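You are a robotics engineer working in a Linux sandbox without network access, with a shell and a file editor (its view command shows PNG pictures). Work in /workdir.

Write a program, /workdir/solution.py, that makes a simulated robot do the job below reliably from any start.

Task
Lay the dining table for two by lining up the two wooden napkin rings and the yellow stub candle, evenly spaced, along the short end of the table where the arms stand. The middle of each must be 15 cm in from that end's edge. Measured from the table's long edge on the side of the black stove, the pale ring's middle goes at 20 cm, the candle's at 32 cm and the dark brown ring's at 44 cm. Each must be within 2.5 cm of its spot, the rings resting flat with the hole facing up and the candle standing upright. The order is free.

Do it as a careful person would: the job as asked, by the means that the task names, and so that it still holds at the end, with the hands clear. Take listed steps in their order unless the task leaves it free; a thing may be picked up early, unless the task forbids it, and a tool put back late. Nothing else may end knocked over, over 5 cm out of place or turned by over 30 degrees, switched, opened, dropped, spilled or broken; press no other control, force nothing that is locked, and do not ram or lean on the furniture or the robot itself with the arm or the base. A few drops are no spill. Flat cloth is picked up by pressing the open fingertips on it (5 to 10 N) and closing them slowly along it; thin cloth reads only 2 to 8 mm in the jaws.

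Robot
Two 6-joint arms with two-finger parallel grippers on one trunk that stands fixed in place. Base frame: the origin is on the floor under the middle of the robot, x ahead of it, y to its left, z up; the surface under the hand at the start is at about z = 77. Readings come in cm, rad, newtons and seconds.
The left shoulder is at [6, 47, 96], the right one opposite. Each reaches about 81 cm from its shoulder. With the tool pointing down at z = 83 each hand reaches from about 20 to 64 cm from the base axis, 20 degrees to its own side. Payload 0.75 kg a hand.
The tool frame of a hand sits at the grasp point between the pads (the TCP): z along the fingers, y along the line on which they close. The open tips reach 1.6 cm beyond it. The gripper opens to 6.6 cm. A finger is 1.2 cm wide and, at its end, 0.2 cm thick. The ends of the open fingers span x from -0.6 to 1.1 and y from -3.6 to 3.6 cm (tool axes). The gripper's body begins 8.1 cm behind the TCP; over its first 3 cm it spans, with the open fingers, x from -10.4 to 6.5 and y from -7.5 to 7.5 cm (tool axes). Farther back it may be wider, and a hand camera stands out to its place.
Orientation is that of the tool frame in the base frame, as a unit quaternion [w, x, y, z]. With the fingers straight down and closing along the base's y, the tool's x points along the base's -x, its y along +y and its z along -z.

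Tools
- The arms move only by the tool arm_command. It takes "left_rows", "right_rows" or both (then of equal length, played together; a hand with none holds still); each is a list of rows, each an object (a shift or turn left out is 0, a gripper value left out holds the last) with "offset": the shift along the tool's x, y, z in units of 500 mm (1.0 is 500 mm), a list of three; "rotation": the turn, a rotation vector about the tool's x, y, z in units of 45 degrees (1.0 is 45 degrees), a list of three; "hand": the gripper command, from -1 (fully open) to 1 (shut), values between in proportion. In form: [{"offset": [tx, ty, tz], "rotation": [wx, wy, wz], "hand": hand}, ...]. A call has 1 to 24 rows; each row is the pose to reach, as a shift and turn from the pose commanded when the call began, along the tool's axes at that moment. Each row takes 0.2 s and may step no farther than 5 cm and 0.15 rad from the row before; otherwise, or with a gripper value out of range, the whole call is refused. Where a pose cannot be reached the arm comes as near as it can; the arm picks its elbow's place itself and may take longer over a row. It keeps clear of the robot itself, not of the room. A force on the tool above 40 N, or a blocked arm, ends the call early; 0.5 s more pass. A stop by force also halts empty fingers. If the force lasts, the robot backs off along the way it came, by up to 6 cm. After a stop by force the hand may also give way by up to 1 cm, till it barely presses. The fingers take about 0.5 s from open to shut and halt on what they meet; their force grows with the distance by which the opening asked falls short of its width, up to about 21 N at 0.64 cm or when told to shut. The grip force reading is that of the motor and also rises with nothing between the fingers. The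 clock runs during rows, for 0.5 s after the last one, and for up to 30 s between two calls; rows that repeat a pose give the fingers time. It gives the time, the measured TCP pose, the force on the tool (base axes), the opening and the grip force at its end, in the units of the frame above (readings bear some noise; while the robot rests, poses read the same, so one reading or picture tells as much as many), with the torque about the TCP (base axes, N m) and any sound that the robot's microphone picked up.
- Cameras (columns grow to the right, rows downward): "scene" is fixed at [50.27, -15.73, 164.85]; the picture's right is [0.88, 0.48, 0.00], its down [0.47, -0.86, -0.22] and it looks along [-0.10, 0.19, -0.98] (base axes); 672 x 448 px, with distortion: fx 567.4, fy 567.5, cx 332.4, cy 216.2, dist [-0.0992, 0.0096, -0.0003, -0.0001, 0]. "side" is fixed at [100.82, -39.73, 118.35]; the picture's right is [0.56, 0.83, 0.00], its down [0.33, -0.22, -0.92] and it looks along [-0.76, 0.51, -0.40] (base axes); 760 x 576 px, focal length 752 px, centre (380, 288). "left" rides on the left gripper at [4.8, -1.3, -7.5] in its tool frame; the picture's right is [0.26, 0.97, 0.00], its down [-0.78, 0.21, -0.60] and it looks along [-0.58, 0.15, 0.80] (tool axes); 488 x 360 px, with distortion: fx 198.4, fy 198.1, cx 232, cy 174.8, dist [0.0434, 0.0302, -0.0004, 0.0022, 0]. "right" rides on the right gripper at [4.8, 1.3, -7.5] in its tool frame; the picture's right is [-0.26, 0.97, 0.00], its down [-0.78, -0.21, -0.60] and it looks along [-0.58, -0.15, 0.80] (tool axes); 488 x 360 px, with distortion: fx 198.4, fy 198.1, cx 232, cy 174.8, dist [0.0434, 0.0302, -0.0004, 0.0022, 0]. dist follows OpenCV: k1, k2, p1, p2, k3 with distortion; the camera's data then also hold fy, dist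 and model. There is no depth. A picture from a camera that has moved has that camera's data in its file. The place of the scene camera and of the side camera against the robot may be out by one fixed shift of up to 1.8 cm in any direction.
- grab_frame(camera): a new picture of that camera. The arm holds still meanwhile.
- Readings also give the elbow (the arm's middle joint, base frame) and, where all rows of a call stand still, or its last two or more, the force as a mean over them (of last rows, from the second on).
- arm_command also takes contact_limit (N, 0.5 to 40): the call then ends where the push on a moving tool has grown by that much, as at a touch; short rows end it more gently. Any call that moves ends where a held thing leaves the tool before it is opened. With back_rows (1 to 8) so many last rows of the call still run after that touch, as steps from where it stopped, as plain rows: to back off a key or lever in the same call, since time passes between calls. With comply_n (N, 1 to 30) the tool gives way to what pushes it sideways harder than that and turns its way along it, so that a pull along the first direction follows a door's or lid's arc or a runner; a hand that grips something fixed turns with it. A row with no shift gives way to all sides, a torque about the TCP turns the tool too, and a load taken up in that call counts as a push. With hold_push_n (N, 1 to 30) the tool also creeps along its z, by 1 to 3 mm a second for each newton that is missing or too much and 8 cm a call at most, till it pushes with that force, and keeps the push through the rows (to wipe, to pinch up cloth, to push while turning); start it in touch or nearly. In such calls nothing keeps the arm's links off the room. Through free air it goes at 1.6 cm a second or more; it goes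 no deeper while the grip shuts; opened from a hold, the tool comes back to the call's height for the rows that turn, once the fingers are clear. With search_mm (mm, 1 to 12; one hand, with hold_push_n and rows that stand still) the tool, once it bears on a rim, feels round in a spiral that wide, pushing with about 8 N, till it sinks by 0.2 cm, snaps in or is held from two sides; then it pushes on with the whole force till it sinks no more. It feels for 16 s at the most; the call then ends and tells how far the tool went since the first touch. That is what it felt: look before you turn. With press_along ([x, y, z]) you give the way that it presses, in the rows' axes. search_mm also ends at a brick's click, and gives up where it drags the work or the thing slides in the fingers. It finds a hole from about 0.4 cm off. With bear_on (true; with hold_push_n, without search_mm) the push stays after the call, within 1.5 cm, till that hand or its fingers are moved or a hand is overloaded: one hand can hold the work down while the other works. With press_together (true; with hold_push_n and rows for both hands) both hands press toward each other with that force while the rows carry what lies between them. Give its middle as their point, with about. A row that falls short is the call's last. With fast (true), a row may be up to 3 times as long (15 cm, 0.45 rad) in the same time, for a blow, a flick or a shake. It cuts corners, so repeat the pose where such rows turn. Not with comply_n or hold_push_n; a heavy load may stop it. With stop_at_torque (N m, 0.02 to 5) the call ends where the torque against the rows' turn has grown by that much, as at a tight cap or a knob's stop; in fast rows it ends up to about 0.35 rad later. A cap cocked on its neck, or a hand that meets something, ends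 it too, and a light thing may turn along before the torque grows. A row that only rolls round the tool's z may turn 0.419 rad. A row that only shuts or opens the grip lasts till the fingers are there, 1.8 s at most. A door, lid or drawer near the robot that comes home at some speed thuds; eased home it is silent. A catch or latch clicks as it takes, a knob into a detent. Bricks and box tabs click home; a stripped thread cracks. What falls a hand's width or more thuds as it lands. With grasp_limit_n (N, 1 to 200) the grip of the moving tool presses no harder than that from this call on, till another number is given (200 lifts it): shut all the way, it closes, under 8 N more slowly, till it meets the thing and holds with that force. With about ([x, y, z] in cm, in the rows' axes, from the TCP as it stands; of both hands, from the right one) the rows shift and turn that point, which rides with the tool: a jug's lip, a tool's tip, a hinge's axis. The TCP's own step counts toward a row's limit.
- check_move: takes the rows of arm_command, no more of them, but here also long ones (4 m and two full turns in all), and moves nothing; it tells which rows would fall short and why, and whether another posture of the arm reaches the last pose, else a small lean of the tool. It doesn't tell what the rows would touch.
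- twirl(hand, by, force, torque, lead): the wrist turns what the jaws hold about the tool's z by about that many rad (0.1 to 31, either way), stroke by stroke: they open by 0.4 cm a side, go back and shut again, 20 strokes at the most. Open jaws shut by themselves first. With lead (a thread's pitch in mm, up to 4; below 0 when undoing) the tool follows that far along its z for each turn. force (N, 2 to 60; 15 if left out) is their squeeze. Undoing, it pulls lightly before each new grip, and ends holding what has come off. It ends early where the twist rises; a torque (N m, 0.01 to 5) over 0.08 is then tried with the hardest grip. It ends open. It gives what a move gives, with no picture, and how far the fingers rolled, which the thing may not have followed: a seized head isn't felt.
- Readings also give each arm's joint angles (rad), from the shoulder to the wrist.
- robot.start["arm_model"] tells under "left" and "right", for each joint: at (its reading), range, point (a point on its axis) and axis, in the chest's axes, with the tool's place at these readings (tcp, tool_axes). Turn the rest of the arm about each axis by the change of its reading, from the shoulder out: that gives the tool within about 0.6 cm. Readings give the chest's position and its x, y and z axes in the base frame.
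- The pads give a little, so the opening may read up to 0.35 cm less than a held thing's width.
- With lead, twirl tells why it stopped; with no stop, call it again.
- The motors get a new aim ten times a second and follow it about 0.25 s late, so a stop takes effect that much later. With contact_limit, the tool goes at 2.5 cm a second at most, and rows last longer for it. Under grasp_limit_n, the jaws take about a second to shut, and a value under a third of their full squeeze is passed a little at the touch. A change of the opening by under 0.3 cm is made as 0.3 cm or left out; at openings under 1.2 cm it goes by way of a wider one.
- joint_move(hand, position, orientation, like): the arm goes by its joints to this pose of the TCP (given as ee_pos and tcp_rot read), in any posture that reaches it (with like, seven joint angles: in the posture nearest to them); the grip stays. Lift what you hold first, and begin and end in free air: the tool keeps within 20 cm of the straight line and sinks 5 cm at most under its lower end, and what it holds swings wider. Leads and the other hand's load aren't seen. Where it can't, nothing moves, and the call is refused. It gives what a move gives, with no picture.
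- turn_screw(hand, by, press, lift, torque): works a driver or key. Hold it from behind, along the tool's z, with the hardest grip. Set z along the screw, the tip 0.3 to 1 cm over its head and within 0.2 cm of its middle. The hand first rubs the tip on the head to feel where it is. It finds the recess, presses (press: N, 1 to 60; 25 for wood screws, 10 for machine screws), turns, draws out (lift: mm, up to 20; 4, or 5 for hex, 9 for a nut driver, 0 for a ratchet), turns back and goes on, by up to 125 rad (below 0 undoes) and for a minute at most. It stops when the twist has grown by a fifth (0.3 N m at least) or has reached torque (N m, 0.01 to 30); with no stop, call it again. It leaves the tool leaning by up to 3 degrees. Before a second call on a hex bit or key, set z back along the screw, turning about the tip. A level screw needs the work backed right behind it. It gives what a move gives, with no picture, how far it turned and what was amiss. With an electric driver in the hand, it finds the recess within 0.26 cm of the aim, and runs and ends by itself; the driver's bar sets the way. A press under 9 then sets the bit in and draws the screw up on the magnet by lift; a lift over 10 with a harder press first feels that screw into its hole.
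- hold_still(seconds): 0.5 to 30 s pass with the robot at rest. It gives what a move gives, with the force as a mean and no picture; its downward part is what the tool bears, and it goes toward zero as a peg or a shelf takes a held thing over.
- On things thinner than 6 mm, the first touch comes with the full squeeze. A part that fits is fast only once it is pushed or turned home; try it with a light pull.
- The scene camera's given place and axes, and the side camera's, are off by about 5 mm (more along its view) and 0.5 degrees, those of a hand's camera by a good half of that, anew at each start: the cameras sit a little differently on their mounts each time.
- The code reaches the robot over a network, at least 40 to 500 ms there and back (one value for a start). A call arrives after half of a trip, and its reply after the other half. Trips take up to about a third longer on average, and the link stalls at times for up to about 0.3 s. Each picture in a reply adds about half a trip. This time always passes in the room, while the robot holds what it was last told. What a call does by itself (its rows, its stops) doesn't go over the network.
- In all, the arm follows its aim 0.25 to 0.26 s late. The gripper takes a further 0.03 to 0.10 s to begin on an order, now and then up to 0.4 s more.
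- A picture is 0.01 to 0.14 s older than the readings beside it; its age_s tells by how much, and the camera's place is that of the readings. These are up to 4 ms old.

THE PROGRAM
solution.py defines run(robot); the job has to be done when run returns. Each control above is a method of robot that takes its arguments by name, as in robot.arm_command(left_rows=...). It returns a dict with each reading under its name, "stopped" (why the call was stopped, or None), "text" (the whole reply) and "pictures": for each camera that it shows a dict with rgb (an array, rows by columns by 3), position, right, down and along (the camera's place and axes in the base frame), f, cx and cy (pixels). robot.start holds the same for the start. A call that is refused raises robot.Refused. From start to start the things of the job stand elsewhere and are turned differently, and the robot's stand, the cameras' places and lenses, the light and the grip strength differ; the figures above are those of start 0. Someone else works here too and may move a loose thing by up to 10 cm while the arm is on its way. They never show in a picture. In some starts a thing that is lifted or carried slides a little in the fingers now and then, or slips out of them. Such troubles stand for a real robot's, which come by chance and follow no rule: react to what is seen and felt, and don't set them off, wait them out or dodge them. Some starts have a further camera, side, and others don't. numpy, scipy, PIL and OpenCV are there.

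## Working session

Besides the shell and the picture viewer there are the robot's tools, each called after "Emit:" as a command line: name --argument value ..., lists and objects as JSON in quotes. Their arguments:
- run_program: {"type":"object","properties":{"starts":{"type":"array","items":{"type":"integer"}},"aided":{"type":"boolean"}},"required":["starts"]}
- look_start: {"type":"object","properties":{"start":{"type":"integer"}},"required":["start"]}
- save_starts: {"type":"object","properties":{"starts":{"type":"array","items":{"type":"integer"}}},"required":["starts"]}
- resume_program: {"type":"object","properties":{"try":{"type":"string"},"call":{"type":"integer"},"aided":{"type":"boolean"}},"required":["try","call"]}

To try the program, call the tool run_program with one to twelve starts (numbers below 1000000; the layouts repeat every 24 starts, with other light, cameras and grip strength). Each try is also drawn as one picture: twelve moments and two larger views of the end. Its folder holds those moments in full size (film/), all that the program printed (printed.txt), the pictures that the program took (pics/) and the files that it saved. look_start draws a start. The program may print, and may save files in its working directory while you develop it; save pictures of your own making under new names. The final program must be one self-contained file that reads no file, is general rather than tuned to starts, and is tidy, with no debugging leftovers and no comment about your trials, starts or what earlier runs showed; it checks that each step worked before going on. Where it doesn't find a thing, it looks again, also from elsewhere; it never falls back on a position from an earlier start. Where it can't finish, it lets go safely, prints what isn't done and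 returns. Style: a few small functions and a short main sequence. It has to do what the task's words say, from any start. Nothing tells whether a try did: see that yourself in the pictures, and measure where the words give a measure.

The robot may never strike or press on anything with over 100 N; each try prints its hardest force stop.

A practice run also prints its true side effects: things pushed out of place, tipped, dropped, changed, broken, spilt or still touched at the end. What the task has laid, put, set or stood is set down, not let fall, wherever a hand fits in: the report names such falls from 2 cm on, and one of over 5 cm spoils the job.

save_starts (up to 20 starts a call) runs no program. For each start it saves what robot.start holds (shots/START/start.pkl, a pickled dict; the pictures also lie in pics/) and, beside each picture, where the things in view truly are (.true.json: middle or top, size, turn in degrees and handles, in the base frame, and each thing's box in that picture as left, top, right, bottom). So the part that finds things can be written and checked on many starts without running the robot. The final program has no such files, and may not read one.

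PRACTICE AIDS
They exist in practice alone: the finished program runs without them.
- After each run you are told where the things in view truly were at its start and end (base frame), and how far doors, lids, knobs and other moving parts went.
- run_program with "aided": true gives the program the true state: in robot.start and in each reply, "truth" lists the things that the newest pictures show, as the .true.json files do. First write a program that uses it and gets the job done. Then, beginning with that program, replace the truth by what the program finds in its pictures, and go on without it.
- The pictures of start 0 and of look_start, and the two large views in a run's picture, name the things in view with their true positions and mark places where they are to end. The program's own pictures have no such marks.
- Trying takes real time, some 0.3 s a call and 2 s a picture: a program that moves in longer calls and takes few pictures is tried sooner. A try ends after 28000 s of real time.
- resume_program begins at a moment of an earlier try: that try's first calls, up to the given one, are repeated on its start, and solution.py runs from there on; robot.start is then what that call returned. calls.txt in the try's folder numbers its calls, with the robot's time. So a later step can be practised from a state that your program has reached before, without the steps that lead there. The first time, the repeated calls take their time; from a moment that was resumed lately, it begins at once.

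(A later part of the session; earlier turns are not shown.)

```bash
cd /workdir; mkdir -p dev; cat > dev/summ.py <<'E'
import pickle, json, glob, os, numpy as np, cv2
ss=sorted(int(os.path.basename(p)) for p in glob.glob('shots/*'))
for s in ss:
    d=pickle.load(open(f'shots/{s}/start.pkl','rb'))
    th={}
    for c in d['pictures']:
        for t in json.load(open(f'shots/{s}/pics/000_{c}.true.json'))['things']:
            th[(t['name'],tuple(t.get('centre',t.get('top'))))]=t
    print('==',s,list(d['pictures']),'L',d['left_ee_pos'],'R',d['right_ee_pos'],'scene',d['pictures']['scene']['position'],d['pictures']['scene']['rgb'].shape,d['pictures']['scene']['f'], d['chest position'])
    for k,t in th.items():
        if 'moves' in t: continue
        print('    ',k,t.get('size'),t.get('yaw'),t.get('tilt'))
E
python3 dev/summ.py
```

```text
== 0 ['scene', 'right', 'left', 'side'] L [32.54, 14.03, 102.55] R [35.38, -22.38, 105.35] scene [ 50.27 -15.73 164.85] (448, 672, 3) 567.4 [0.01, 0.02, 96.0]
     ('napkin ring', (51.6, -5.4, 78.4)) [4.4, 4.9, 2.8] 119.0 0
     ('dining table', (105.0, 18.0, 77.0)) [111.0, 140.0] 90.0 None
     ('stub candle', (60.8, 11.0, 79.7)) [4.2, 4.0, 5.5] 0.0 0
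     ('napkin ring', (62.6, -10.4, 78.4)) [4.4, 4.9, 2.8] 167.0 0
     ('gas cylinder', (46.0, 33.0, 90.7)) [6.0, 6.0, 24.6] 0.0 0
     ('soda maker', (46.0, 38.5, 92.0)) [12.0, 19.0, 30.0] -180.0 0
     ('soda flask', (62.0, 36.0, 87.0)) [7.6, 7.3, 20.0] 90.0 0
== 1 ['scene', 'right', 'left', 'side'] L [27.41, 9.59, 108.22] R [31.19, -16.74, 107.23] scene [ 54.31   9.24 165.69] (448, 672, 3) 567.4 [0.0, 0.0, 96.0]
     ('napkin ring', (55.1, -0.5, 78.4)) [4.4, 4.9, 2.8] 111.0 0
     ('dining table', (100.0, 23.0, 77.0)) [111.0, 140.0] 90.0 None
     ('stub candle', (44.2, 8.8, 79.7)) [4.2, 4.0, 5.5] -14.0 0
     ('napkin ring', (61.8, -9.5, 78.4)) [4.4, 4.9, 2.8] 30.0 0
     ('gas cylinder', (41.0, 38.0, 90.7)) [6.0, 6.0, 24.6] 0.0 0
     ('soda maker', (41.0, 43.5, 92.0)) [12.0, 19.0, 30.0] -180.0 0
== 3 ['scene', 'right', 'left', 'side'] L [33.86, 10.26, 103.62] R [40.71, -22.07, 101.23] scene [ 57.37   2.92 201.15] (448, 672, 3) 567.4 [0.01, -0.02, 96.0]
     ('napkin ring', (55.2, 0.5, 78.4)) [4.4, 4.9, 2.8] 138.0 0
     ('dining table', (100.0, 18.0, 77.0)) [111.0, 140.0] 90.0 None
     ('stub candle', (43.8, 12.3, 79.7)) [4.2, 4.0, 5.5] 48.0 0
     ('napkin ring', (59.3, -9.0, 78.4)) [4.4, 4.9, 2.8] 35.0 0
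     ('gas cylinder', (41.0, 33.0, 90.7)) [6.0, 6.0, 24.6] 0.0 0
     ('soda maker', (41.0, 38.5, 92.0)) [12.0, 19.0, 30.0] -180.0 0
     ('soda flask', (57.0, 36.0, 87.0)) [7.6, 7.3, 20.0] 90.0 0
== 4 ['scene', 'right', 'left', 'side'] L [33.41, 11.87, 100.3] R [26.7, -11.37, 108.2] scene [ 63.47  -0.69 196.49] (448, 672, 3) 567.4 [0.02, -0.0, 96.0]
     ('napkin ring', (49.5, 2.7, 78.4)) [4.4, 4.9, 2.8] 94.0 0
     ('dining table', (100.0, 23.0, 77.0)) [111.0, 140.0] 90.0 None
     ('stub candle', (45.4, 9.1, 79.7)) [4.2, 4.0, 5.5] -11.0 0
     ('napkin ring', (56.3, -5.1, 78.4)) [4.4, 4.9, 2.8] -15.0 0
     ('gas cylinder', (41.0, 38.0, 90.7)) [6.0, 6.0, 24.6] 0.0 0
     ('soda maker', (41.0, 43.5, 92.0)) [12.0, 19.0, 30.0] -180.0 0
     ('soda flask', (57.0, 41.0, 87.0)) [7.6, 7.3, 20.0] 90.0 0
== 5 ['scene', 'right', 'left', 'side'] L [34.15, 9.13, 97.46] R [31.36, -16.46, 106.67] scene [ 55.75  13.54 161.34] (448, 672, 3) 530.2 [0.01, 0.02, 95.99]
     ('napkin ring', (43.2, -3.2, 78.4)) [4.4, 4.9, 2.8] 114.0 0
     ('dining table', (100.0, 23.0, 77.0)) [111.0, 140.0] 90.0 None
     ('stub candle', (60.2, 4.5, 79.7)) [4.2, 4.0, 5.5] 35.0 0
     ('napkin ring', (54.9, -5.7, 78.4)) [4.4, 4.9, 2.8] 53.0 0
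     ('gas cylinder', (41.0, 38.0, 90.7)) [6.0, 6.0, 24.6] 0.0 0
     ('soda maker', (41.0, 43.5, 92.0)) [12.0, 19.0, 30.0] -180.0 0
     ('soda flask', (57.0, 41.0, 87.0)) [7.6, 7.3, 20.0] 90.0 0
== 6 ['scene', 'right', 'left', 'side'] L [35.78, 21.82, 106.93] R [33.88, -10.27, 97.61] scene [ 61.24   4.26 163.4 ] (448, 672, 3) 558.3 [-0.02, -0.01, 96.0]
     ('napkin ring', (42.6, 10.1, 78.4)) [4.4, 4.9, 2.8] 176.0 0
     ('dining table', (100.0, 23.0, 77.0)) [111.0, 140.0] 90.0 None
     ('stub candle', (54.7, 18.6, 79.7)) [4.2, 4.0, 5.5] 161.0 0
     ('napkin ring', (50.4, 6.3, 78.4)) [4.4, 4.9, 2.8] -65.0 0
     ('soda maker', (41.0, 43.5, 92.0)) [12.0, 19.0, 30.0] -180.0 0
     ('gas cylinder', (41.0, 38.0, 90.7)) [6.0, 6.0, 24.6] 0.0 0
     ('soda flask', (57.0, 41.0, 87.0)) [7.6, 7.3, 20.0] 90.0 0
== 7 ['scene', 'right', 'left', 'side'] L [33.11, 12.64, 103.43] R [39.33, -14.16, 97.61] scene [ 48.72  -0.17 162.31] (448, 672, 3) 567.4 [-0.0, 0.01, 95.99]
     ('napkin ring', (42.5, 6.5, 78.4)) [4.4, 4.9, 2.8] -30.0 0
     ('dining table', (100.0, 23.0, 77.0)) [111.0, 140.0] 90.0 None
     ('stub candle', (47.6, 14.8, 79.7)) [4.2, 4.0, 5.5] 93.0 0
     ('napkin ring', (49.4, -6.1, 78.4)) [4.4, 4.9, 2.8] -8.0 0
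     ('gas cylinder', (41.0, 38.0, 90.7)) [6.0, 6.0, 24.6] 0.0 0
     ('soda maker', (41.0, 43.5, 92.0)) [12.0, 19.0, 30.0] -180.0 0
     ('soda flask', (57.0, 41.0, 87.0)) [7.6, 7.3, 20.0] 90.0 0
== 8 ['scene', 'right', 'left', 'side'] L [32.72, 13.67, 102.75] R [33.01, -12.77, 99.72] scene [ 57.64 -16.25 165.97] (448, 672, 3) 567.4 [-0.02, -0.01, 96.0]
     ('napkin ring', (45.1, 4.7, 78.4)) [4.4, 4.9, 2.8] -55.0 0
     ('dining table', (100.0, 18.0, 77.0)) [111.0, 140.0] 90.0 None
     ('stub candle', (61.0, 16.4, 79.7)) [4.2, 4.0, 5.5] -52.0 0
     ('napkin ring', (58.4, 1.6, 78.4)) [4.4, 4.9, 2.8] -114.0 0
     ('gas cylinder', (41.0, 33.0, 90.7)) [6.0, 6.0, 24.6] 0.0 0
     ('soda maker', (41.0, 38.5, 92.0)) [12.0, 19.0, 30.0] -180.0 0
     ('soda flask', (57.0, 36.0, 87.0)) [7.6, 7.3, 20.0] 90.0 0
== 9 ['scene', 'right', 'left', 'side'] L [26.11, 12.65, 107.95] R [33.81, -10.39, 100.03] scene [ 45.55 -11.94 164.7 ] (448, 672, 3) 567.4 [0.01, 0.01, 95.98]
     ('napkin ring', (39.9, 0.8, 78.4)) [4.4, 4.9, 2.8] -128.0 0
     ('dining table', (100.0, 23.0, 77.0)) [111.0, 140.0] 90.0 None
     ('stub candle', (48.9, 21.4, 79.7)) [4.2, 4.0, 5.5] -111.0 0
     ('napkin ring', (56.8, -3.6, 78.4)) [4.4, 4.9, 2.8] -82.0 0
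     ('gas cylinder', (41.0, 38.0, 90.7)) [6.0, 6.0, 24.6] 0.0 0
     ('soda maker', (41.0, 43.5, 92.0)) [12.0, 19.0, 30.0] -180.0 0
== 10 ['scene', 'right', 'left', 'side'] L [30.69, 17.68, 109.33] R [26.26, -12.28, 107.44] scene [ 24.87   2.24 166.76] (448, 672, 3) 567.4 [0.01, 0.03, 96.0]
     ('napkin ring', (46.9, 6.0, 78.4)) [4.4, 4.9, 2.8] 122.0 0
     ('dining table', (100.0, 23.0, 77.0)) [111.0, 140.0] 90.0 None
     ('stub candle', (48.4, 21.9, 79.7)) [4.2, 4.0, 5.5] -101.0 0
     ('napkin ring', (56.7, -3.9, 78.4)) [4.4, 4.9, 2.8] -89.0 0
     ('soda maker', (41.0, 43.5, 92.0)) [12.0, 19.0, 30.0] -180.0 0
     ('gas cylinder', (41.0, 38.0, 90.7)) [6.0, 6.0, 24.6] 0.0 0
     ('soda flask', (57.0, 41.0, 87.0)) [7.6, 7.3, 20.0] 90.0 0
== 11 ['scene', 'right', 'left', 'side'] L [26.11, 12.77, 109.9] R [31.94, -15.26, 106.67] scene [ 49.15  -3.8  166.24] (448, 672, 3) 556.5 [0.0, -0.02, 95.99]
     ('napkin ring', (46.3, -3.5, 78.4)) [4.4, 4.9, 2.8] -48.0 0
     ('dining table', (100.0, 23.0, 77.0)) [111.0, 140.0] 90.0 None
     ('stub candle', (47.4, 18.9, 79.7)) [4.2, 4.0, 5.5] 10.0 0
     ('napkin ring', (55.2, -8.3, 78.4)) [4.4, 4.9, 2.8] -128.0 0
     ('gas cylinder', (41.0, 38.0, 90.7)) [6.0, 6.0, 24.6] 0.0 0
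     ('soda maker', (41.0, 43.5, 92.0)) [12.0, 19.0, 30.0] -180.0 0
== 12 ['scene', 'right', 'left', 'side'] L [33.69, 10.96, 97.6] R [32.31, -14.55, 101.29] scene [ 56.49  -7.66 162.68] (448, 672, 3) 512.2 [0.02, 0.0, 96.01]
     ('napkin ring', (41.1, -3.6, 78.4)) [4.4, 4.9, 2.8] -149.0 0
     ('dining table', (100.0, 18.0, 77.0)) [111.0, 140.0] 90.0 None
     ('stub candle', (46.8, 5.7, 79.7)) [4.2, 4.0, 5.5] 81.0 0
     ('napkin ring', (56.2, -7.4, 78.4)) [4.4, 4.9, 2.8] 149.0 0
     ('gas cylinder', (41.0, 33.0, 90.7)) [6.0, 6.0, 24.6] 0.0 0
     ('soda maker', (41.0, 38.5, 92.0)) [12.0, 19.0, 30.0] -180.0 0
     ('soda flask', (57.0, 36.0, 87.0)) [7.6, 7.3, 20.0] 90.0 0
== 13 ['scene', 'right', 'left', 'side'] L [35.66, 21.87, 101.16] R [32.25, -14.6, 102.42] scene [ 60.76   9.61 164.86] (448, 672, 3) 488.0 [-0.0, -0.01, 96.01]
     ('napkin ring', (43.6, 7.4, 78.4)) [4.4, 4.9, 2.8] 85.0 0
     ('dining table', (100.0, 23.0, 77.0)) [111.0, 140.0] 90.0 None
     ('stub candle', (59.5, 14.0, 79.7)) [4.2, 4.0, 5.5] 164.0 0
     ('napkin ring', (55.1, 3.7, 78.4)) [4.4, 4.9, 2.8] 136.0 0
     ('gas cylinder', (41.0, 38.0, 90.7)) [6.0, 6.0, 24.6] 0.0 0
     ('soda maker', (41.0, 43.5, 92.0)) [12.0, 19.0, 30.0] -180.0 0
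     ('soda flask', (57.0, 41.0, 87.0)) [7.6, 7.3, 20.0] 90.0 0
== 14 ['scene', 'right', 'left', 'side'] L [31.51, 16.24, 108.9] R [33.01, -12.78, 101.1] scene [ 51.92   4.68 163.06] (448, 672, 3) 541.8 [0.01, -0.0, 96.0]
     ('napkin ring', (46.2, 6.7, 78.4)) [4.4, 4.9, 2.8] -50.0 0
     ('dining table', (100.0, 23.0, 77.0)) [111.0, 140.0] 90.0 None
     ('stub candle', (55.1, 10.8, 79.7)) [4.2, 4.0, 5.5] -179.0 0
     ('napkin ring', (53.9, -3.6, 78.4)) [4.4, 4.9, 2.8] 134.0 0
     ('gas cylinder', (41.0, 38.0, 90.7)) [6.0, 6.0, 24.6] 0.0 0
     ('soda maker', (41.0, 43.5, 92.0)) [12.0, 19.0, 30.0] -180.0 0
     ('soda flask', (57.0, 41.0, 87.0)) [7.6, 7.3, 20.0] 90.0 0
== 15 ['scene', 'right', 'left', 'side'] L [33.0, 12.84, 105.76] R [36.33, -20.79, 104.63] scene [ 59.78   3.49 165.02] (448, 672, 3) 453.2 [0.0, 0.01, 95.99]
     ('napkin ring', (49.5, 1.1, 78.4)) [4.4, 4.9, 2.8] 9.0 0
     ('dining table', (105.0, 18.0, 77.0)) [111.0, 140.0] 90.0 None
     ('stub candle', (67.2, 6.3, 79.7)) [4.2, 4.0, 5.5] 126.0 0
     ('napkin ring', (60.2, -13.1, 78.4)) [4.4, 4.9, 2.8] 74.0 0
     ('gas cylinder', (46.0, 33.0, 90.7)) [6.0, 6.0, 24.6] 0.0 0
     ('soda maker', (46.0, 38.5, 92.0)) [12.0, 19.0, 30.0] -180.0 0
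     ('soda flask', (62.0, 36.0, 87.0)) [7.6, 7.3, 20.0] 90.0 0
== 16 ['scene', 'right', 'left', 'side'] L [34.09, 9.67, 97.47] R [34.48, -23.61, 102.94] scene [ 35.72   1.55 165.97] (448, 672, 3) 567.4 [0.01, -0.01, 96.0]
     ('napkin ring', (44.8, -1.5, 78.4)) [4.4, 4.9, 2.8] -24.0 0
     ('dining table', (100.0, 18.0, 77.0)) [111.0, 140.0] 90.0 None
     ('stub candle', (43.2, 7.3, 79.7)) [4.2, 4.0, 5.5] 68.0 0
     ('napkin ring', (55.2, -13.0, 78.4)) [4.4, 4.9, 2.8] 68.0 0
     ('gas cylinder', (41.0, 33.0, 90.7)) [6.0, 6.0, 24.6] 0.0 0
     ('soda maker', (41.0, 38.5, 92.0)) [12.0, 19.0, 30.0] -180.0 0
     ('soda flask', (57.0, 36.0, 87.0)) [7.6, 7.3, 20.0] 90.0 0
== 17 ['scene', 'right', 'left', 'side'] L [35.01, 5.49, 100.21] R [34.33, -23.94, 105.97] scene [ 60.7  -29.53 162.29] (448, 672, 3) 567.4 [0.0, -0.01, 96.0]
     ('napkin ring', (51.0, -7.3, 78.4)) [4.4, 4.9, 2.8] 32.0 0
     ('dining table', (100.0, 13.0, 77.0)) [111.0, 140.0] 90.0 None
     ('stub candle', (63.2, 3.9, 79.7)) [4.2, 4.0, 5.5] -29.0 0
     ('napkin ring', (61.0, -12.9, 78.4)) [4.4, 4.9, 2.8] -153.0 0
     ('gas cylinder', (41.0, 28.0, 90.7)) [6.0, 6.0, 24.6] 0.0 0
     ('soda maker', (41.0, 33.5, 92.0)) [12.0, 19.0, 30.0] -180.0 0
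     ('soda flask', (57.0, 31.0, 87.0)) [7.6, 7.3, 20.0] 90.0 0
== 18 ['scene', 'right', 'left', 'side'] L [35.01, 5.11, 99.86] R [37.74, -29.32, 100.45] scene [ 61.45 -22.42 164.16] (448, 672, 3) 485.7 [-0.0, 0.01, 95.99]
     ('napkin ring', (45.3, -8.6, 78.4)) [4.4, 4.9, 2.8] -173.0 0
     ('dining table', (100.0, 18.0, 77.0)) [111.0, 140.0] 90.0 None
     ('stub candle', (54.6, -1.2, 79.7)) [4.2, 4.0, 5.5] -130.0 0
     ('napkin ring', (61.1, -13.8, 78.4)) [4.4, 4.9, 2.8] 5.0 0
     ('gas cylinder', (41.0, 33.0, 90.7)) [6.0, 6.0, 24.6] 0.0 0
     ('soda maker', (41.0, 38.5, 92.0)) [12.0, 19.0, 30.0] -180.0 0
     ('soda flask', (57.0, 36.0, 87.0)) [7.6, 7.3, 20.0] 90.0 0
== 19 ['scene', 'right', 'left', 'side'] L [37.35, 18.79, 100.31] R [31.9, -15.34, 106.12] scene [ 52.45  13.   165.71] (448, 672, 3) 462.5 [0.01, 0.01, 96.0]
     ('napkin ring', (51.7, 4.1, 78.4)) [4.4, 4.9, 2.8] -32.0 0
     ('dining table', (100.0, 23.0, 77.0)) [111.0, 140.0] 90.0 None
     ('stub candle', (61.7, 12.0, 79.7)) [4.2, 4.0, 5.5] 84.0 0
     ('napkin ring', (57.5, -8.4, 78.4)) [4.4, 4.9, 2.8] -43.0 0
     ('gas cylinder', (41.0, 38.0, 90.7)) [6.0, 6.0, 24.6] 0.0 0
     ('soda maker', (41.0, 43.5, 92.0)) [12.0, 19.0, 30.0] -180.0 0
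     ('soda flask', (57.0, 41.0, 87.0)) [7.6, 7.3, 20.0] 90.0 0
== 20 ['scene', 'right', 'left', 'side'] L [32.22, 14.81, 103.12] R [37.67, -18.15, 100.63] scene [ 41.98  -5.87 166.44] (448, 672, 3) 483.0 [-0.0, 0.01, 95.98]
     ('napkin ring', (47.5, -5.0, 78.4)) [4.4, 4.9, 2.8] 134.0 0
     ('dining table', (100.0, 23.0, 77.0)) [111.0, 140.0] 90.0 None
     ('stub candle', (45.4, 16.0, 79.7)) [4.2, 4.0, 5.5] 52.0 0
     ('napkin ring', (57.5, -8.8, 78.4)) [4.4, 4.9, 2.8] -98.0 0
     ('gas cylinder', (41.0, 38.0, 90.7)) [6.0, 6.0, 24.6] 0.0 0
     ('soda maker', (41.0, 43.5, 92.0)) [12.0, 19.0, 30.0] -180.0 0
     ('soda flask', (57.0, 41.0, 87.0)) [7.6, 7.3, 20.0] 90.0 0
== 21 ['scene', 'right', 'left', 'side'] L [38.34, 16.76, 97.55] R [32.26, -14.61, 102.07] scene [ 35.6   11.6  166.91] (448, 672, 3) 567.4 [0.01, 0.01, 95.99]
     ('napkin ring', (43.3, -2.4, 78.4)) [4.4, 4.9, 2.8] -95.0 0
     ('dining table', (100.0, 23.0, 77.0)) [111.0, 140.0] 90.0 None
     ('stub candle', (60.6, 5.6, 79.7)) [4.2, 4.0, 5.5] -17.0 0
     ('napkin ring', (61.5, -6.5, 78.4)) [4.4, 4.9, 2.8] -36.0 0
     ('gas cylinder', (41.0, 38.0, 90.7)) [6.0, 6.0, 24.6] 0.0 0
     ('soda maker', (41.0, 43.5, 92.0)) [12.0, 19.0, 30.0] -180.0 0
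     ('soda flask', (57.0, 41.0, 87.0)) [7.6, 7.3, 20.0] 90.0 0
== 22 ['scene', 'right', 'left', 'side'] L [34.25, 9.01, 102.44] R [36.2, -20.98, 104.71] scene [ 27.68   2.62 162.29] (448, 672, 3) 541.1 [-0.0, 0.02, 96.01]
     ('napkin ring', (48.4, -8.1, 78.4)) [4.4, 4.9, 2.8] -156.0 0
     ('dining table', (105.0, 18.0, 77.0)) [111.0, 140.0] 90.0 None
     ('stub candle', (57.0, -2.0, 79.7)) [4.2, 4.0, 5.5] -100.0 0
     ('napkin ring', (60.1, -11.2, 78.4)) [4.4, 4.9, 2.8] 167.0 0
     ('gas cylinder', (46.0, 33.0, 90.7)) [6.0, 6.0, 24.6] 0.0 0
     ('soda maker', (46.0, 38.5, 92.0)) [12.0, 19.0, 30.0] -180.0 0
     ('soda flask', (62.0, 36.0, 87.0)) [7.6, 7.3, 20.0] 90.0 0
== 23 ['scene', 'right', 'left', 'side'] L [36.53, 20.5, 104.49] R [27.52, -9.06, 105.96] scene [ 46.06  29.19 161.16] (448, 672, 3) 506.2 [0.02, 0.0, 95.99]
     ('napkin ring', (46.1, 1.5, 78.4)) [4.4, 4.9, 2.8] 121.0 0
     ('dining table', (100.0, 23.0, 77.0)) [111.0, 140.0] 90.0 None
     ('stub candle', (55.5, 18.0, 79.7)) [4.2, 4.0, 5.5] -43.0 0
     ('napkin ring', (52.1, -6.7, 78.4)) [4.4, 4.9, 2.8] -156.0 0
     ('gas cylinder', (41.0, 38.0, 90.7)) [6.0, 6.0, 24.6] 0.0 0
     ('soda maker', (41.0, 43.5, 92.0)) [12.0, 19.0, 30.0] -180.0 0
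     ('soda flask', (57.0, 41.0, 87.0)) [7.6, 7.3, 20.0] 90.0 0
== 24 ['scene', 'right', 'left', 'side'] L [33.55, 11.48, 104.95] R [37.48, -18.56, 100.44] scene [ 37.95  -4.68 165.74] (448, 672, 3) 459.5 [0.02, 0.01, 96.0]
     ('napkin ring', (51.6, -5.4, 78.4)) [4.4, 4.9, 2.8] 119.0 0
     ('dining table', (105.0, 18.0, 77.0)) [111.0, 140.0] 90.0 None
     ('stub candle', (60.8, 11.0, 79.7)) [4.2, 4.0, 5.5] 0.0 0
     ('napkin ring', (62.6, -10.4, 78.4)) [4.4, 4.9, 2.8] 167.0 0
     ('gas cylinder', (46.0, 33.0, 90.7)) [6.0, 6.0, 24.6] 0.0 0
     ('soda maker', (46.0, 38.5, 92.0)) [12.0, 19.0, 30.0] -180.0 0
     ('soda flask', (62.0, 36.0, 87.0)) [7.6, 7.3, 20.0] 90.0 0
== 25 ['scene', 'right', 'left', 'side'] L [33.3, 12.18, 100.36] R [41.65, -23.09, 101.08] scene [ 48.29 -10.08 167.99] (448, 672, 3) 463.2 [-0.02, -0.0, 96.0]
     ('napkin ring', (55.1, -0.5, 78.4)) [4.4, 4.9, 2.8] 111.0 0
     ('dining table', (100.0, 23.0, 77.0)) [111.0, 140.0] 90.0 None
     ('stub candle', (44.2, 8.8, 79.7)) [4.2, 4.0, 5.5] -14.0 0
     ('napkin ring', (61.8, -9.5, 78.4)) [4.4, 4.9, 2.8] 30.0 0
     ('gas cylinder', (41.0, 38.0, 90.7)) [6.0, 6.0, 24.6] 0.0 0
     ('soda maker', (41.0, 43.5, 92.0)) [12.0, 19.0, 30.0] -180.0 0
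     ('soda flask', (57.0, 41.0, 87.0)) [7.6, 7.3, 20.0] 90.0 0
== 26 ['scene', 'right', 'left', 'side'] L [34.05, 9.65, 100.24] R [32.1, -14.94, 101.11] scene [ 58.47  -3.04 168.44] (448, 672, 3) 532.1 [-0.01, -0.03, 96.01]
     ('napkin ring', (56.4, 0.1, 78.4)) [4.4, 4.9, 2.8] 107.0 0
     ('dining table', (100.0, 18.0, 77.0)) [111.0, 140.0] 90.0 None
     ('stub candle', (63.7, 16.9, 79.7)) [4.2, 4.0, 5.5] 61.0 0
     ('napkin ring', (59.3, -8.7, 78.4)) [4.4, 4.9, 2.8] -15.0 0
     ('gas cylinder', (41.0, 32.9, 90.7)) [6.0, 6.0, 24.6] 1.0 0
     ('soda maker', (40.9, 38.4, 92.0)) [12.0, 19.0, 30.0] -178.0 0
     ('soda flask', (57.0, 36.0, 87.0)) [7.6, 7.3, 20.0] 90.0 0
== 27 ['scene', 'right', 'left', 'side'] L [34.25, 9.08, 101.48] R [38.81, -21.81, 99.94] scene [ 64.73  -3.08 163.38] (448, 672, 3) 531.8 [0.01, 0.01, 95.97]
     ('napkin ring', (55.2, 0.5, 78.4)) [4.4, 4.9, 2.8] 138.0 0
     ('dining table', (100.0, 18.0, 77.0)) [111.0, 140.0] 90.0 None
     ('stub candle', (43.8, 12.3, 79.7)) [4.2, 4.0, 5.5] 48.0 0
     ('napkin ring', (59.3, -9.0, 78.4)) [4.4, 4.9, 2.8] 35.0 0
     ('gas cylinder', (41.0, 33.0, 90.7)) [6.0, 6.0, 24.6] 0.0 0
     ('soda maker', (41.0, 38.5, 92.0)) [12.0, 19.0, 30.0] -180.0 0
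     ('soda flask', (57.0, 36.0, 87.0)) [7.6, 7.3, 20.0] 90.0 0
== 28 ['scene', 'right', 'left', 'side'] L [31.87, 15.41, 102.44] R [36.95, -19.69, 100.32] scene [ 34.57 -13.33 163.43] (448, 672, 3) 567.4 [0.0, 0.01, 96.0]
     ('napkin ring', (49.5, 2.7, 78.4)) [4.4, 4.9, 2.8] 94.0 0
     ('dining table', (100.0, 23.0, 77.0)) [111.0, 140.0] 90.0 None
     ('stub candle', (45.4, 9.1, 79.7)) [4.2, 4.0, 5.5] -11.0 0
     ('napkin ring', (56.3, -5.1, 78.4)) [4.4, 4.9, 2.8] -15.0 0
     ('gas cylinder', (41.0, 38.0, 90.7)) [6.0, 6.0, 24.6] 0.0 0
     ('soda maker', (41.0, 43.5, 92.0)) [12.0, 19.0, 30.0] -180.0 0
     ('soda flask', (57.0, 41.0, 87.0)) [7.6, 7.3, 20.0] 90.0 0
== 29 ['scene', 'right', 'left', 'side'] L [32.95, 13.06, 101.97] R [33.09, -12.57, 105.27] scene [ 55.09  -1.91 163.45] (448, 672, 3) 503.4 [0.0, -0.01, 96.01]
     ('napkin ring', (43.2, -3.2, 78.4)) [4.4, 4.9, 2.8] 114.0 0
     ('dining table', (100.0, 23.0, 77.0)) [111.0, 140.0] 90.0 None
     ('stub candle', (60.2, 4.5, 79.7)) [4.2, 4.0, 5.5] 35.0 0
     ('napkin ring', (54.9, -5.7, 78.4)) [4.4, 4.9, 2.8] 53.0 0
     ('gas cylinder', (41.0, 38.0, 90.7)) [6.0, 6.0, 24.6] 0.0 0
     ('soda maker', (41.0, 43.5, 92.0)) [12.0, 19.0, 30.0] -180.0 0
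     ('soda flask', (57.0, 41.0, 87.0)) [7.6, 7.3, 20.0] 90.0 0
== 31 ['scene', 'right', 'left', 'side'] L [32.73, 13.39, 99.61] R [31.98, -15.22, 104.63] scene [ 40.94   2.37 163.44] (448, 672, 3) 523.3 [-0.01, 0.02, 95.99]
     ('napkin ring', (42.5, 6.5, 78.4)) [4.4, 4.9, 2.8] -30.0 0
     ('dining table', (100.0, 23.0, 77.0)) [111.0, 140.0] 90.0 None
     ('stub candle', (47.6, 14.8, 79.7)) [4.2, 4.0, 5.5] 93.0 0
     ('napkin ring', (49.4, -6.1, 78.4)) [4.4, 4.9, 2.8] -8.0 0
     ('gas cylinder', (41.0, 38.0, 90.7)) [6.0, 6.0, 24.6] 0.0 0
     ('soda maker', (41.0, 43.5, 92.0)) [12.0, 19.0, 30.0] -180.0 0
     ('soda flask', (57.0, 41.0, 87.0)) [7.6, 7.3, 20.0] 90.0 0
== 32 ['scene', 'right', 'left', 'side'] L [33.46, 11.49, 101.12] R [26.21, -12.42, 108.79] scene [ 34.71   9.85 168.45] (448, 672, 3) 567.4 [0.01, -0.01, 95.99]
     ('napkin ring', (45.1, 4.7, 78.4)) [4.4, 4.9, 2.8] -55.0 0
     ('dining table', (100.0, 18.0, 77.0)) [111.0, 140.0] 90.0 None
     ('stub candle', (61.0, 16.4, 79.7)) [4.2, 4.0, 5.5] -52.0 0
     ('napkin ring', (58.4, 1.6, 78.4)) [4.4, 4.9, 2.8] -114.0 0
     ('gas cylinder', (41.0, 33.0, 90.7)) [6.0, 6.0, 24.6] 0.0 0
     ('soda maker', (41.0, 38.5, 92.0)) [12.0, 19.0, 30.0] -180.0 0
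     ('soda flask', (57.0, 36.0, 87.0)) [7.6, 7.3, 20.0] 90.0 0
== 33 ['scene', 'right', 'left', 'side'] L [37.6, 18.34, 101.85] R [41.44, -19.27, 97.55] scene [ 58.84   1.86 199.21] (448, 672, 3) 567.4 [-0.0, 0.01, 96.0]
     ('napkin ring', (39.9, 0.8, 78.4)) [4.4, 4.9, 2.8] -128.0 0
     ('dining table', (100.0, 23.0, 77.0)) [111.0, 140.0] 90.0 None
     ('stub candle', (48.9, 21.4, 79.7)) [4.2, 4.0, 5.5] -111.0 0
     ('napkin ring', (56.8, -3.6, 78.4)) [4.4, 4.9, 2.8] -82.0 0
     ('gas cylinder', (41.1, 37.9, 90.7)) [6.0, 6.0, 24.6] 1.0 0
     ('soda maker', (41.0, 43.4, 92.0)) [12.0, 19.0, 30.0] -179.0 0
     ('soda flask', (57.0, 41.0, 87.0)) [7.6, 7.3, 20.0] 90.0 0
== 34 ['scene', 'right', 'left', 'side'] L [35.52, 22.12, 104.38] R [32.3, -14.4, 100.25] scene [ 31.29  10.26 167.41] (448, 672, 3) 567.4 [0.0, 0.0, 96.01]
     ('napkin ring', (46.9, 6.0, 78.4)) [4.4, 4.9, 2.8] 122.0 0
     ('dining table', (100.0, 23.0, 77.0)) [111.0, 140.0] 90.0 None
     ('stub candle', (48.4, 21.9, 79.7)) [4.2, 4.0, 5.5] -101.0 0
     ('napkin ring', (56.7, -3.9, 78.4)) [4.4, 4.9, 2.8] -89.0 0
     ('gas cylinder', (41.0, 38.0, 90.7)) [6.0, 6.0, 24.6] 0.0 0
     ('soda maker', (41.0, 43.5, 92.0)) [12.0, 19.0, 30.0] -180.0 0
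     ('soda flask', (57.0, 41.0, 87.0)) [7.6, 7.3, 20.0] 90.0 0
== 35 ['scene', 'right', 'left', 'side'] L [26.93, 10.85, 108.42] R [26.2, -12.35, 108.02] scene [ 36.4   13.13 166.65] (448, 672, 3) 567.4 [-0.01, 0.0, 95.99]
     ('napkin ring', (46.3, -3.5, 78.4)) [4.4, 4.9, 2.8] -48.0 0
     ('dining table', (100.0, 23.0, 77.0)) [111.0, 140.0] 90.0 None
     ('stub candle', (47.4, 18.9, 79.7)) [4.2, 4.0, 5.5] 10.0 0
     ('napkin ring', (55.2, -8.3, 78.4)) [4.4, 4.9, 2.8] -128.0 0
     ('gas cylinder', (41.0, 38.0, 90.7)) [6.0, 6.0, 24.6] 0.0 0
     ('soda maker', (41.0, 43.5, 92.0)) [12.0, 19.0, 30.0] -180.0 0
== 36 ['scene', 'right', 'left', 'side'] L [34.29, 8.84, 102.41] R [37.85, -24.24, 103.73] scene [ 64.07  -4.86 159.55] (448, 672, 3) 516.3 [-0.01, -0.01, 96.01]
     ('napkin ring', (41.1, -3.6, 78.4)) [4.4, 4.9, 2.8] -149.0 0
     ('dining table', (100.0, 18.0, 77.0)) [111.0, 140.0] 90.0 None
     ('stub candle', (46.8, 5.7, 79.7)) [4.2, 4.0, 5.5] 81.0 0
     ('napkin ring', (56.2, -7.4, 78.4)) [4.4, 4.9, 2.8] 149.0 0
     ('gas cylinder', (41.0, 33.0, 90.7)) [6.0, 6.0, 24.6] 0.0 0
     ('soda maker', (41.0, 38.5, 92.0)) [12.0, 19.0, 30.0] -180.0 0
     ('soda flask', (57.0, 36.0, 87.0)) [7.6, 7.3, 20.0] 90.0 0
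== 37 ['scene', 'right', 'left', 'side'] L [32.53, 13.98, 100.03] R [27.29, -9.86, 105.68] scene [ 51.01 -13.36 165.56] (448, 672, 3) 567.4 [-0.01, -0.0, 96.01]
     ('napkin ring', (43.6, 7.4, 78.4)) [4.4, 4.9, 2.8] 85.0 0
     ('dining table', (100.0, 23.0, 77.0)) [111.0, 140.0] 90.0 None
     ('stub candle', (59.5, 14.0, 79.7)) [4.2, 4.0, 5.5] 164.0 0
     ('napkin ring', (55.1, 3.7, 78.4)) [4.4, 4.9, 2.8] 136.0 0
     ('gas cylinder', (41.0, 38.0, 90.7)) [6.0, 6.0, 24.6] 0.0 0
     ('soda maker', (41.0, 43.5, 92.0)) [12.0, 19.0, 30.0] -180.0 0
     ('soda flask', (57.0, 41.0, 87.0)) [7.6, 7.3, 20.0] 90.0 0
== 38 ['scene', 'right', 'left', 'side'] L [38.67, 21.77, 102.36] R [26.41, -11.87, 106.87] scene [ 46.98  22.21 162.71] (448, 672, 3) 567.4 [-0.02, 0.02, 96.01]
     ('napkin ring', (46.2, 6.7, 78.4)) [4.4, 4.9, 2.8] -50.0 0
     ('dining table', (100.0, 23.0, 77.0)) [111.0, 140.0] 90.0 None
     ('stub candle', (55.1, 10.8, 79.7)) [4.2, 4.0, 5.5] -179.0 0
     ('napkin ring', (53.9, -3.6, 78.4)) [4.4, 4.9, 2.8] 134.0 0
     ('gas cylinder', (41.0, 38.0, 90.7)) [6.0, 6.0, 24.6] 0.0 0
     ('soda maker', (41.0, 43.5, 92.0)) [12.0, 19.0, 30.0] -180.0 0
     ('soda flask', (57.0, 41.0, 87.0)) [7.6, 7.3, 20.0] 90.0 0
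== 39 ['scene', 'right', 'left', 'side'] L [34.13, 9.35, 97.51] R [26.32, -12.17, 108.8] scene [ 68.22   1.53 163.49] (448, 672, 3) 475.4 [-0.01, -0.0, 96.01]
     ('napkin ring', (49.5, 1.1, 78.4)) [4.4, 4.9, 2.8] 9.0 0
     ('dining table', (105.0, 18.0, 77.0)) [111.0, 140.0] 90.0 None
     ('stub candle', (67.2, 6.3, 79.7)) [4.2, 4.0, 5.5] 126.0 0
     ('napkin ring', (60.2, -13.1, 78.4)) [4.4, 4.9, 2.8] 74.0 0
     ('gas cylinder', (46.0, 33.0, 90.7)) [6.0, 6.0, 24.6] 0.0 0
     ('soda maker', (46.0, 38.5, 92.0)) [12.0, 19.0, 30.0] -180.0 0
     ('soda flask', (62.0, 36.0, 87.0)) [7.6, 7.3, 20.0] 90.0 0
```

```bash
cd /workdir; cat > dev/mont.py <<'E'
import pickle, glob, os, numpy as np, cv2, sys
cam=sys.argv[1]; ss=[int(a) for a in sys.argv[3:]]
ims=[]
for s in ss:
    d=pickle.load(open(f'shots/{s}/start.pkl','rb'))
    im=d['pictures'][cam]['rgb'][:,:,::-1].copy()
    cv2.putText(im,str(s),(5,25),0,0.9,(0,255,255),2)
    ims.append(im)
n=3
while len(ims)%n: ims.append(np.zeros_like(ims[0]))
cv2.imwrite(sys.argv[2],np.vstack([np.hstack(ims[i:i+n]) for i in range(0,len(ims),n)]))
E
python3 dev/mont.py scene dev/m1.png 0 1 3 4 5 6 7 8 9 10 11 12; python3 dev/mont.py scene dev/m2.png 13 14 15 16 17 18 19 20 21 22 23 24
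```

```text
(no output)
```

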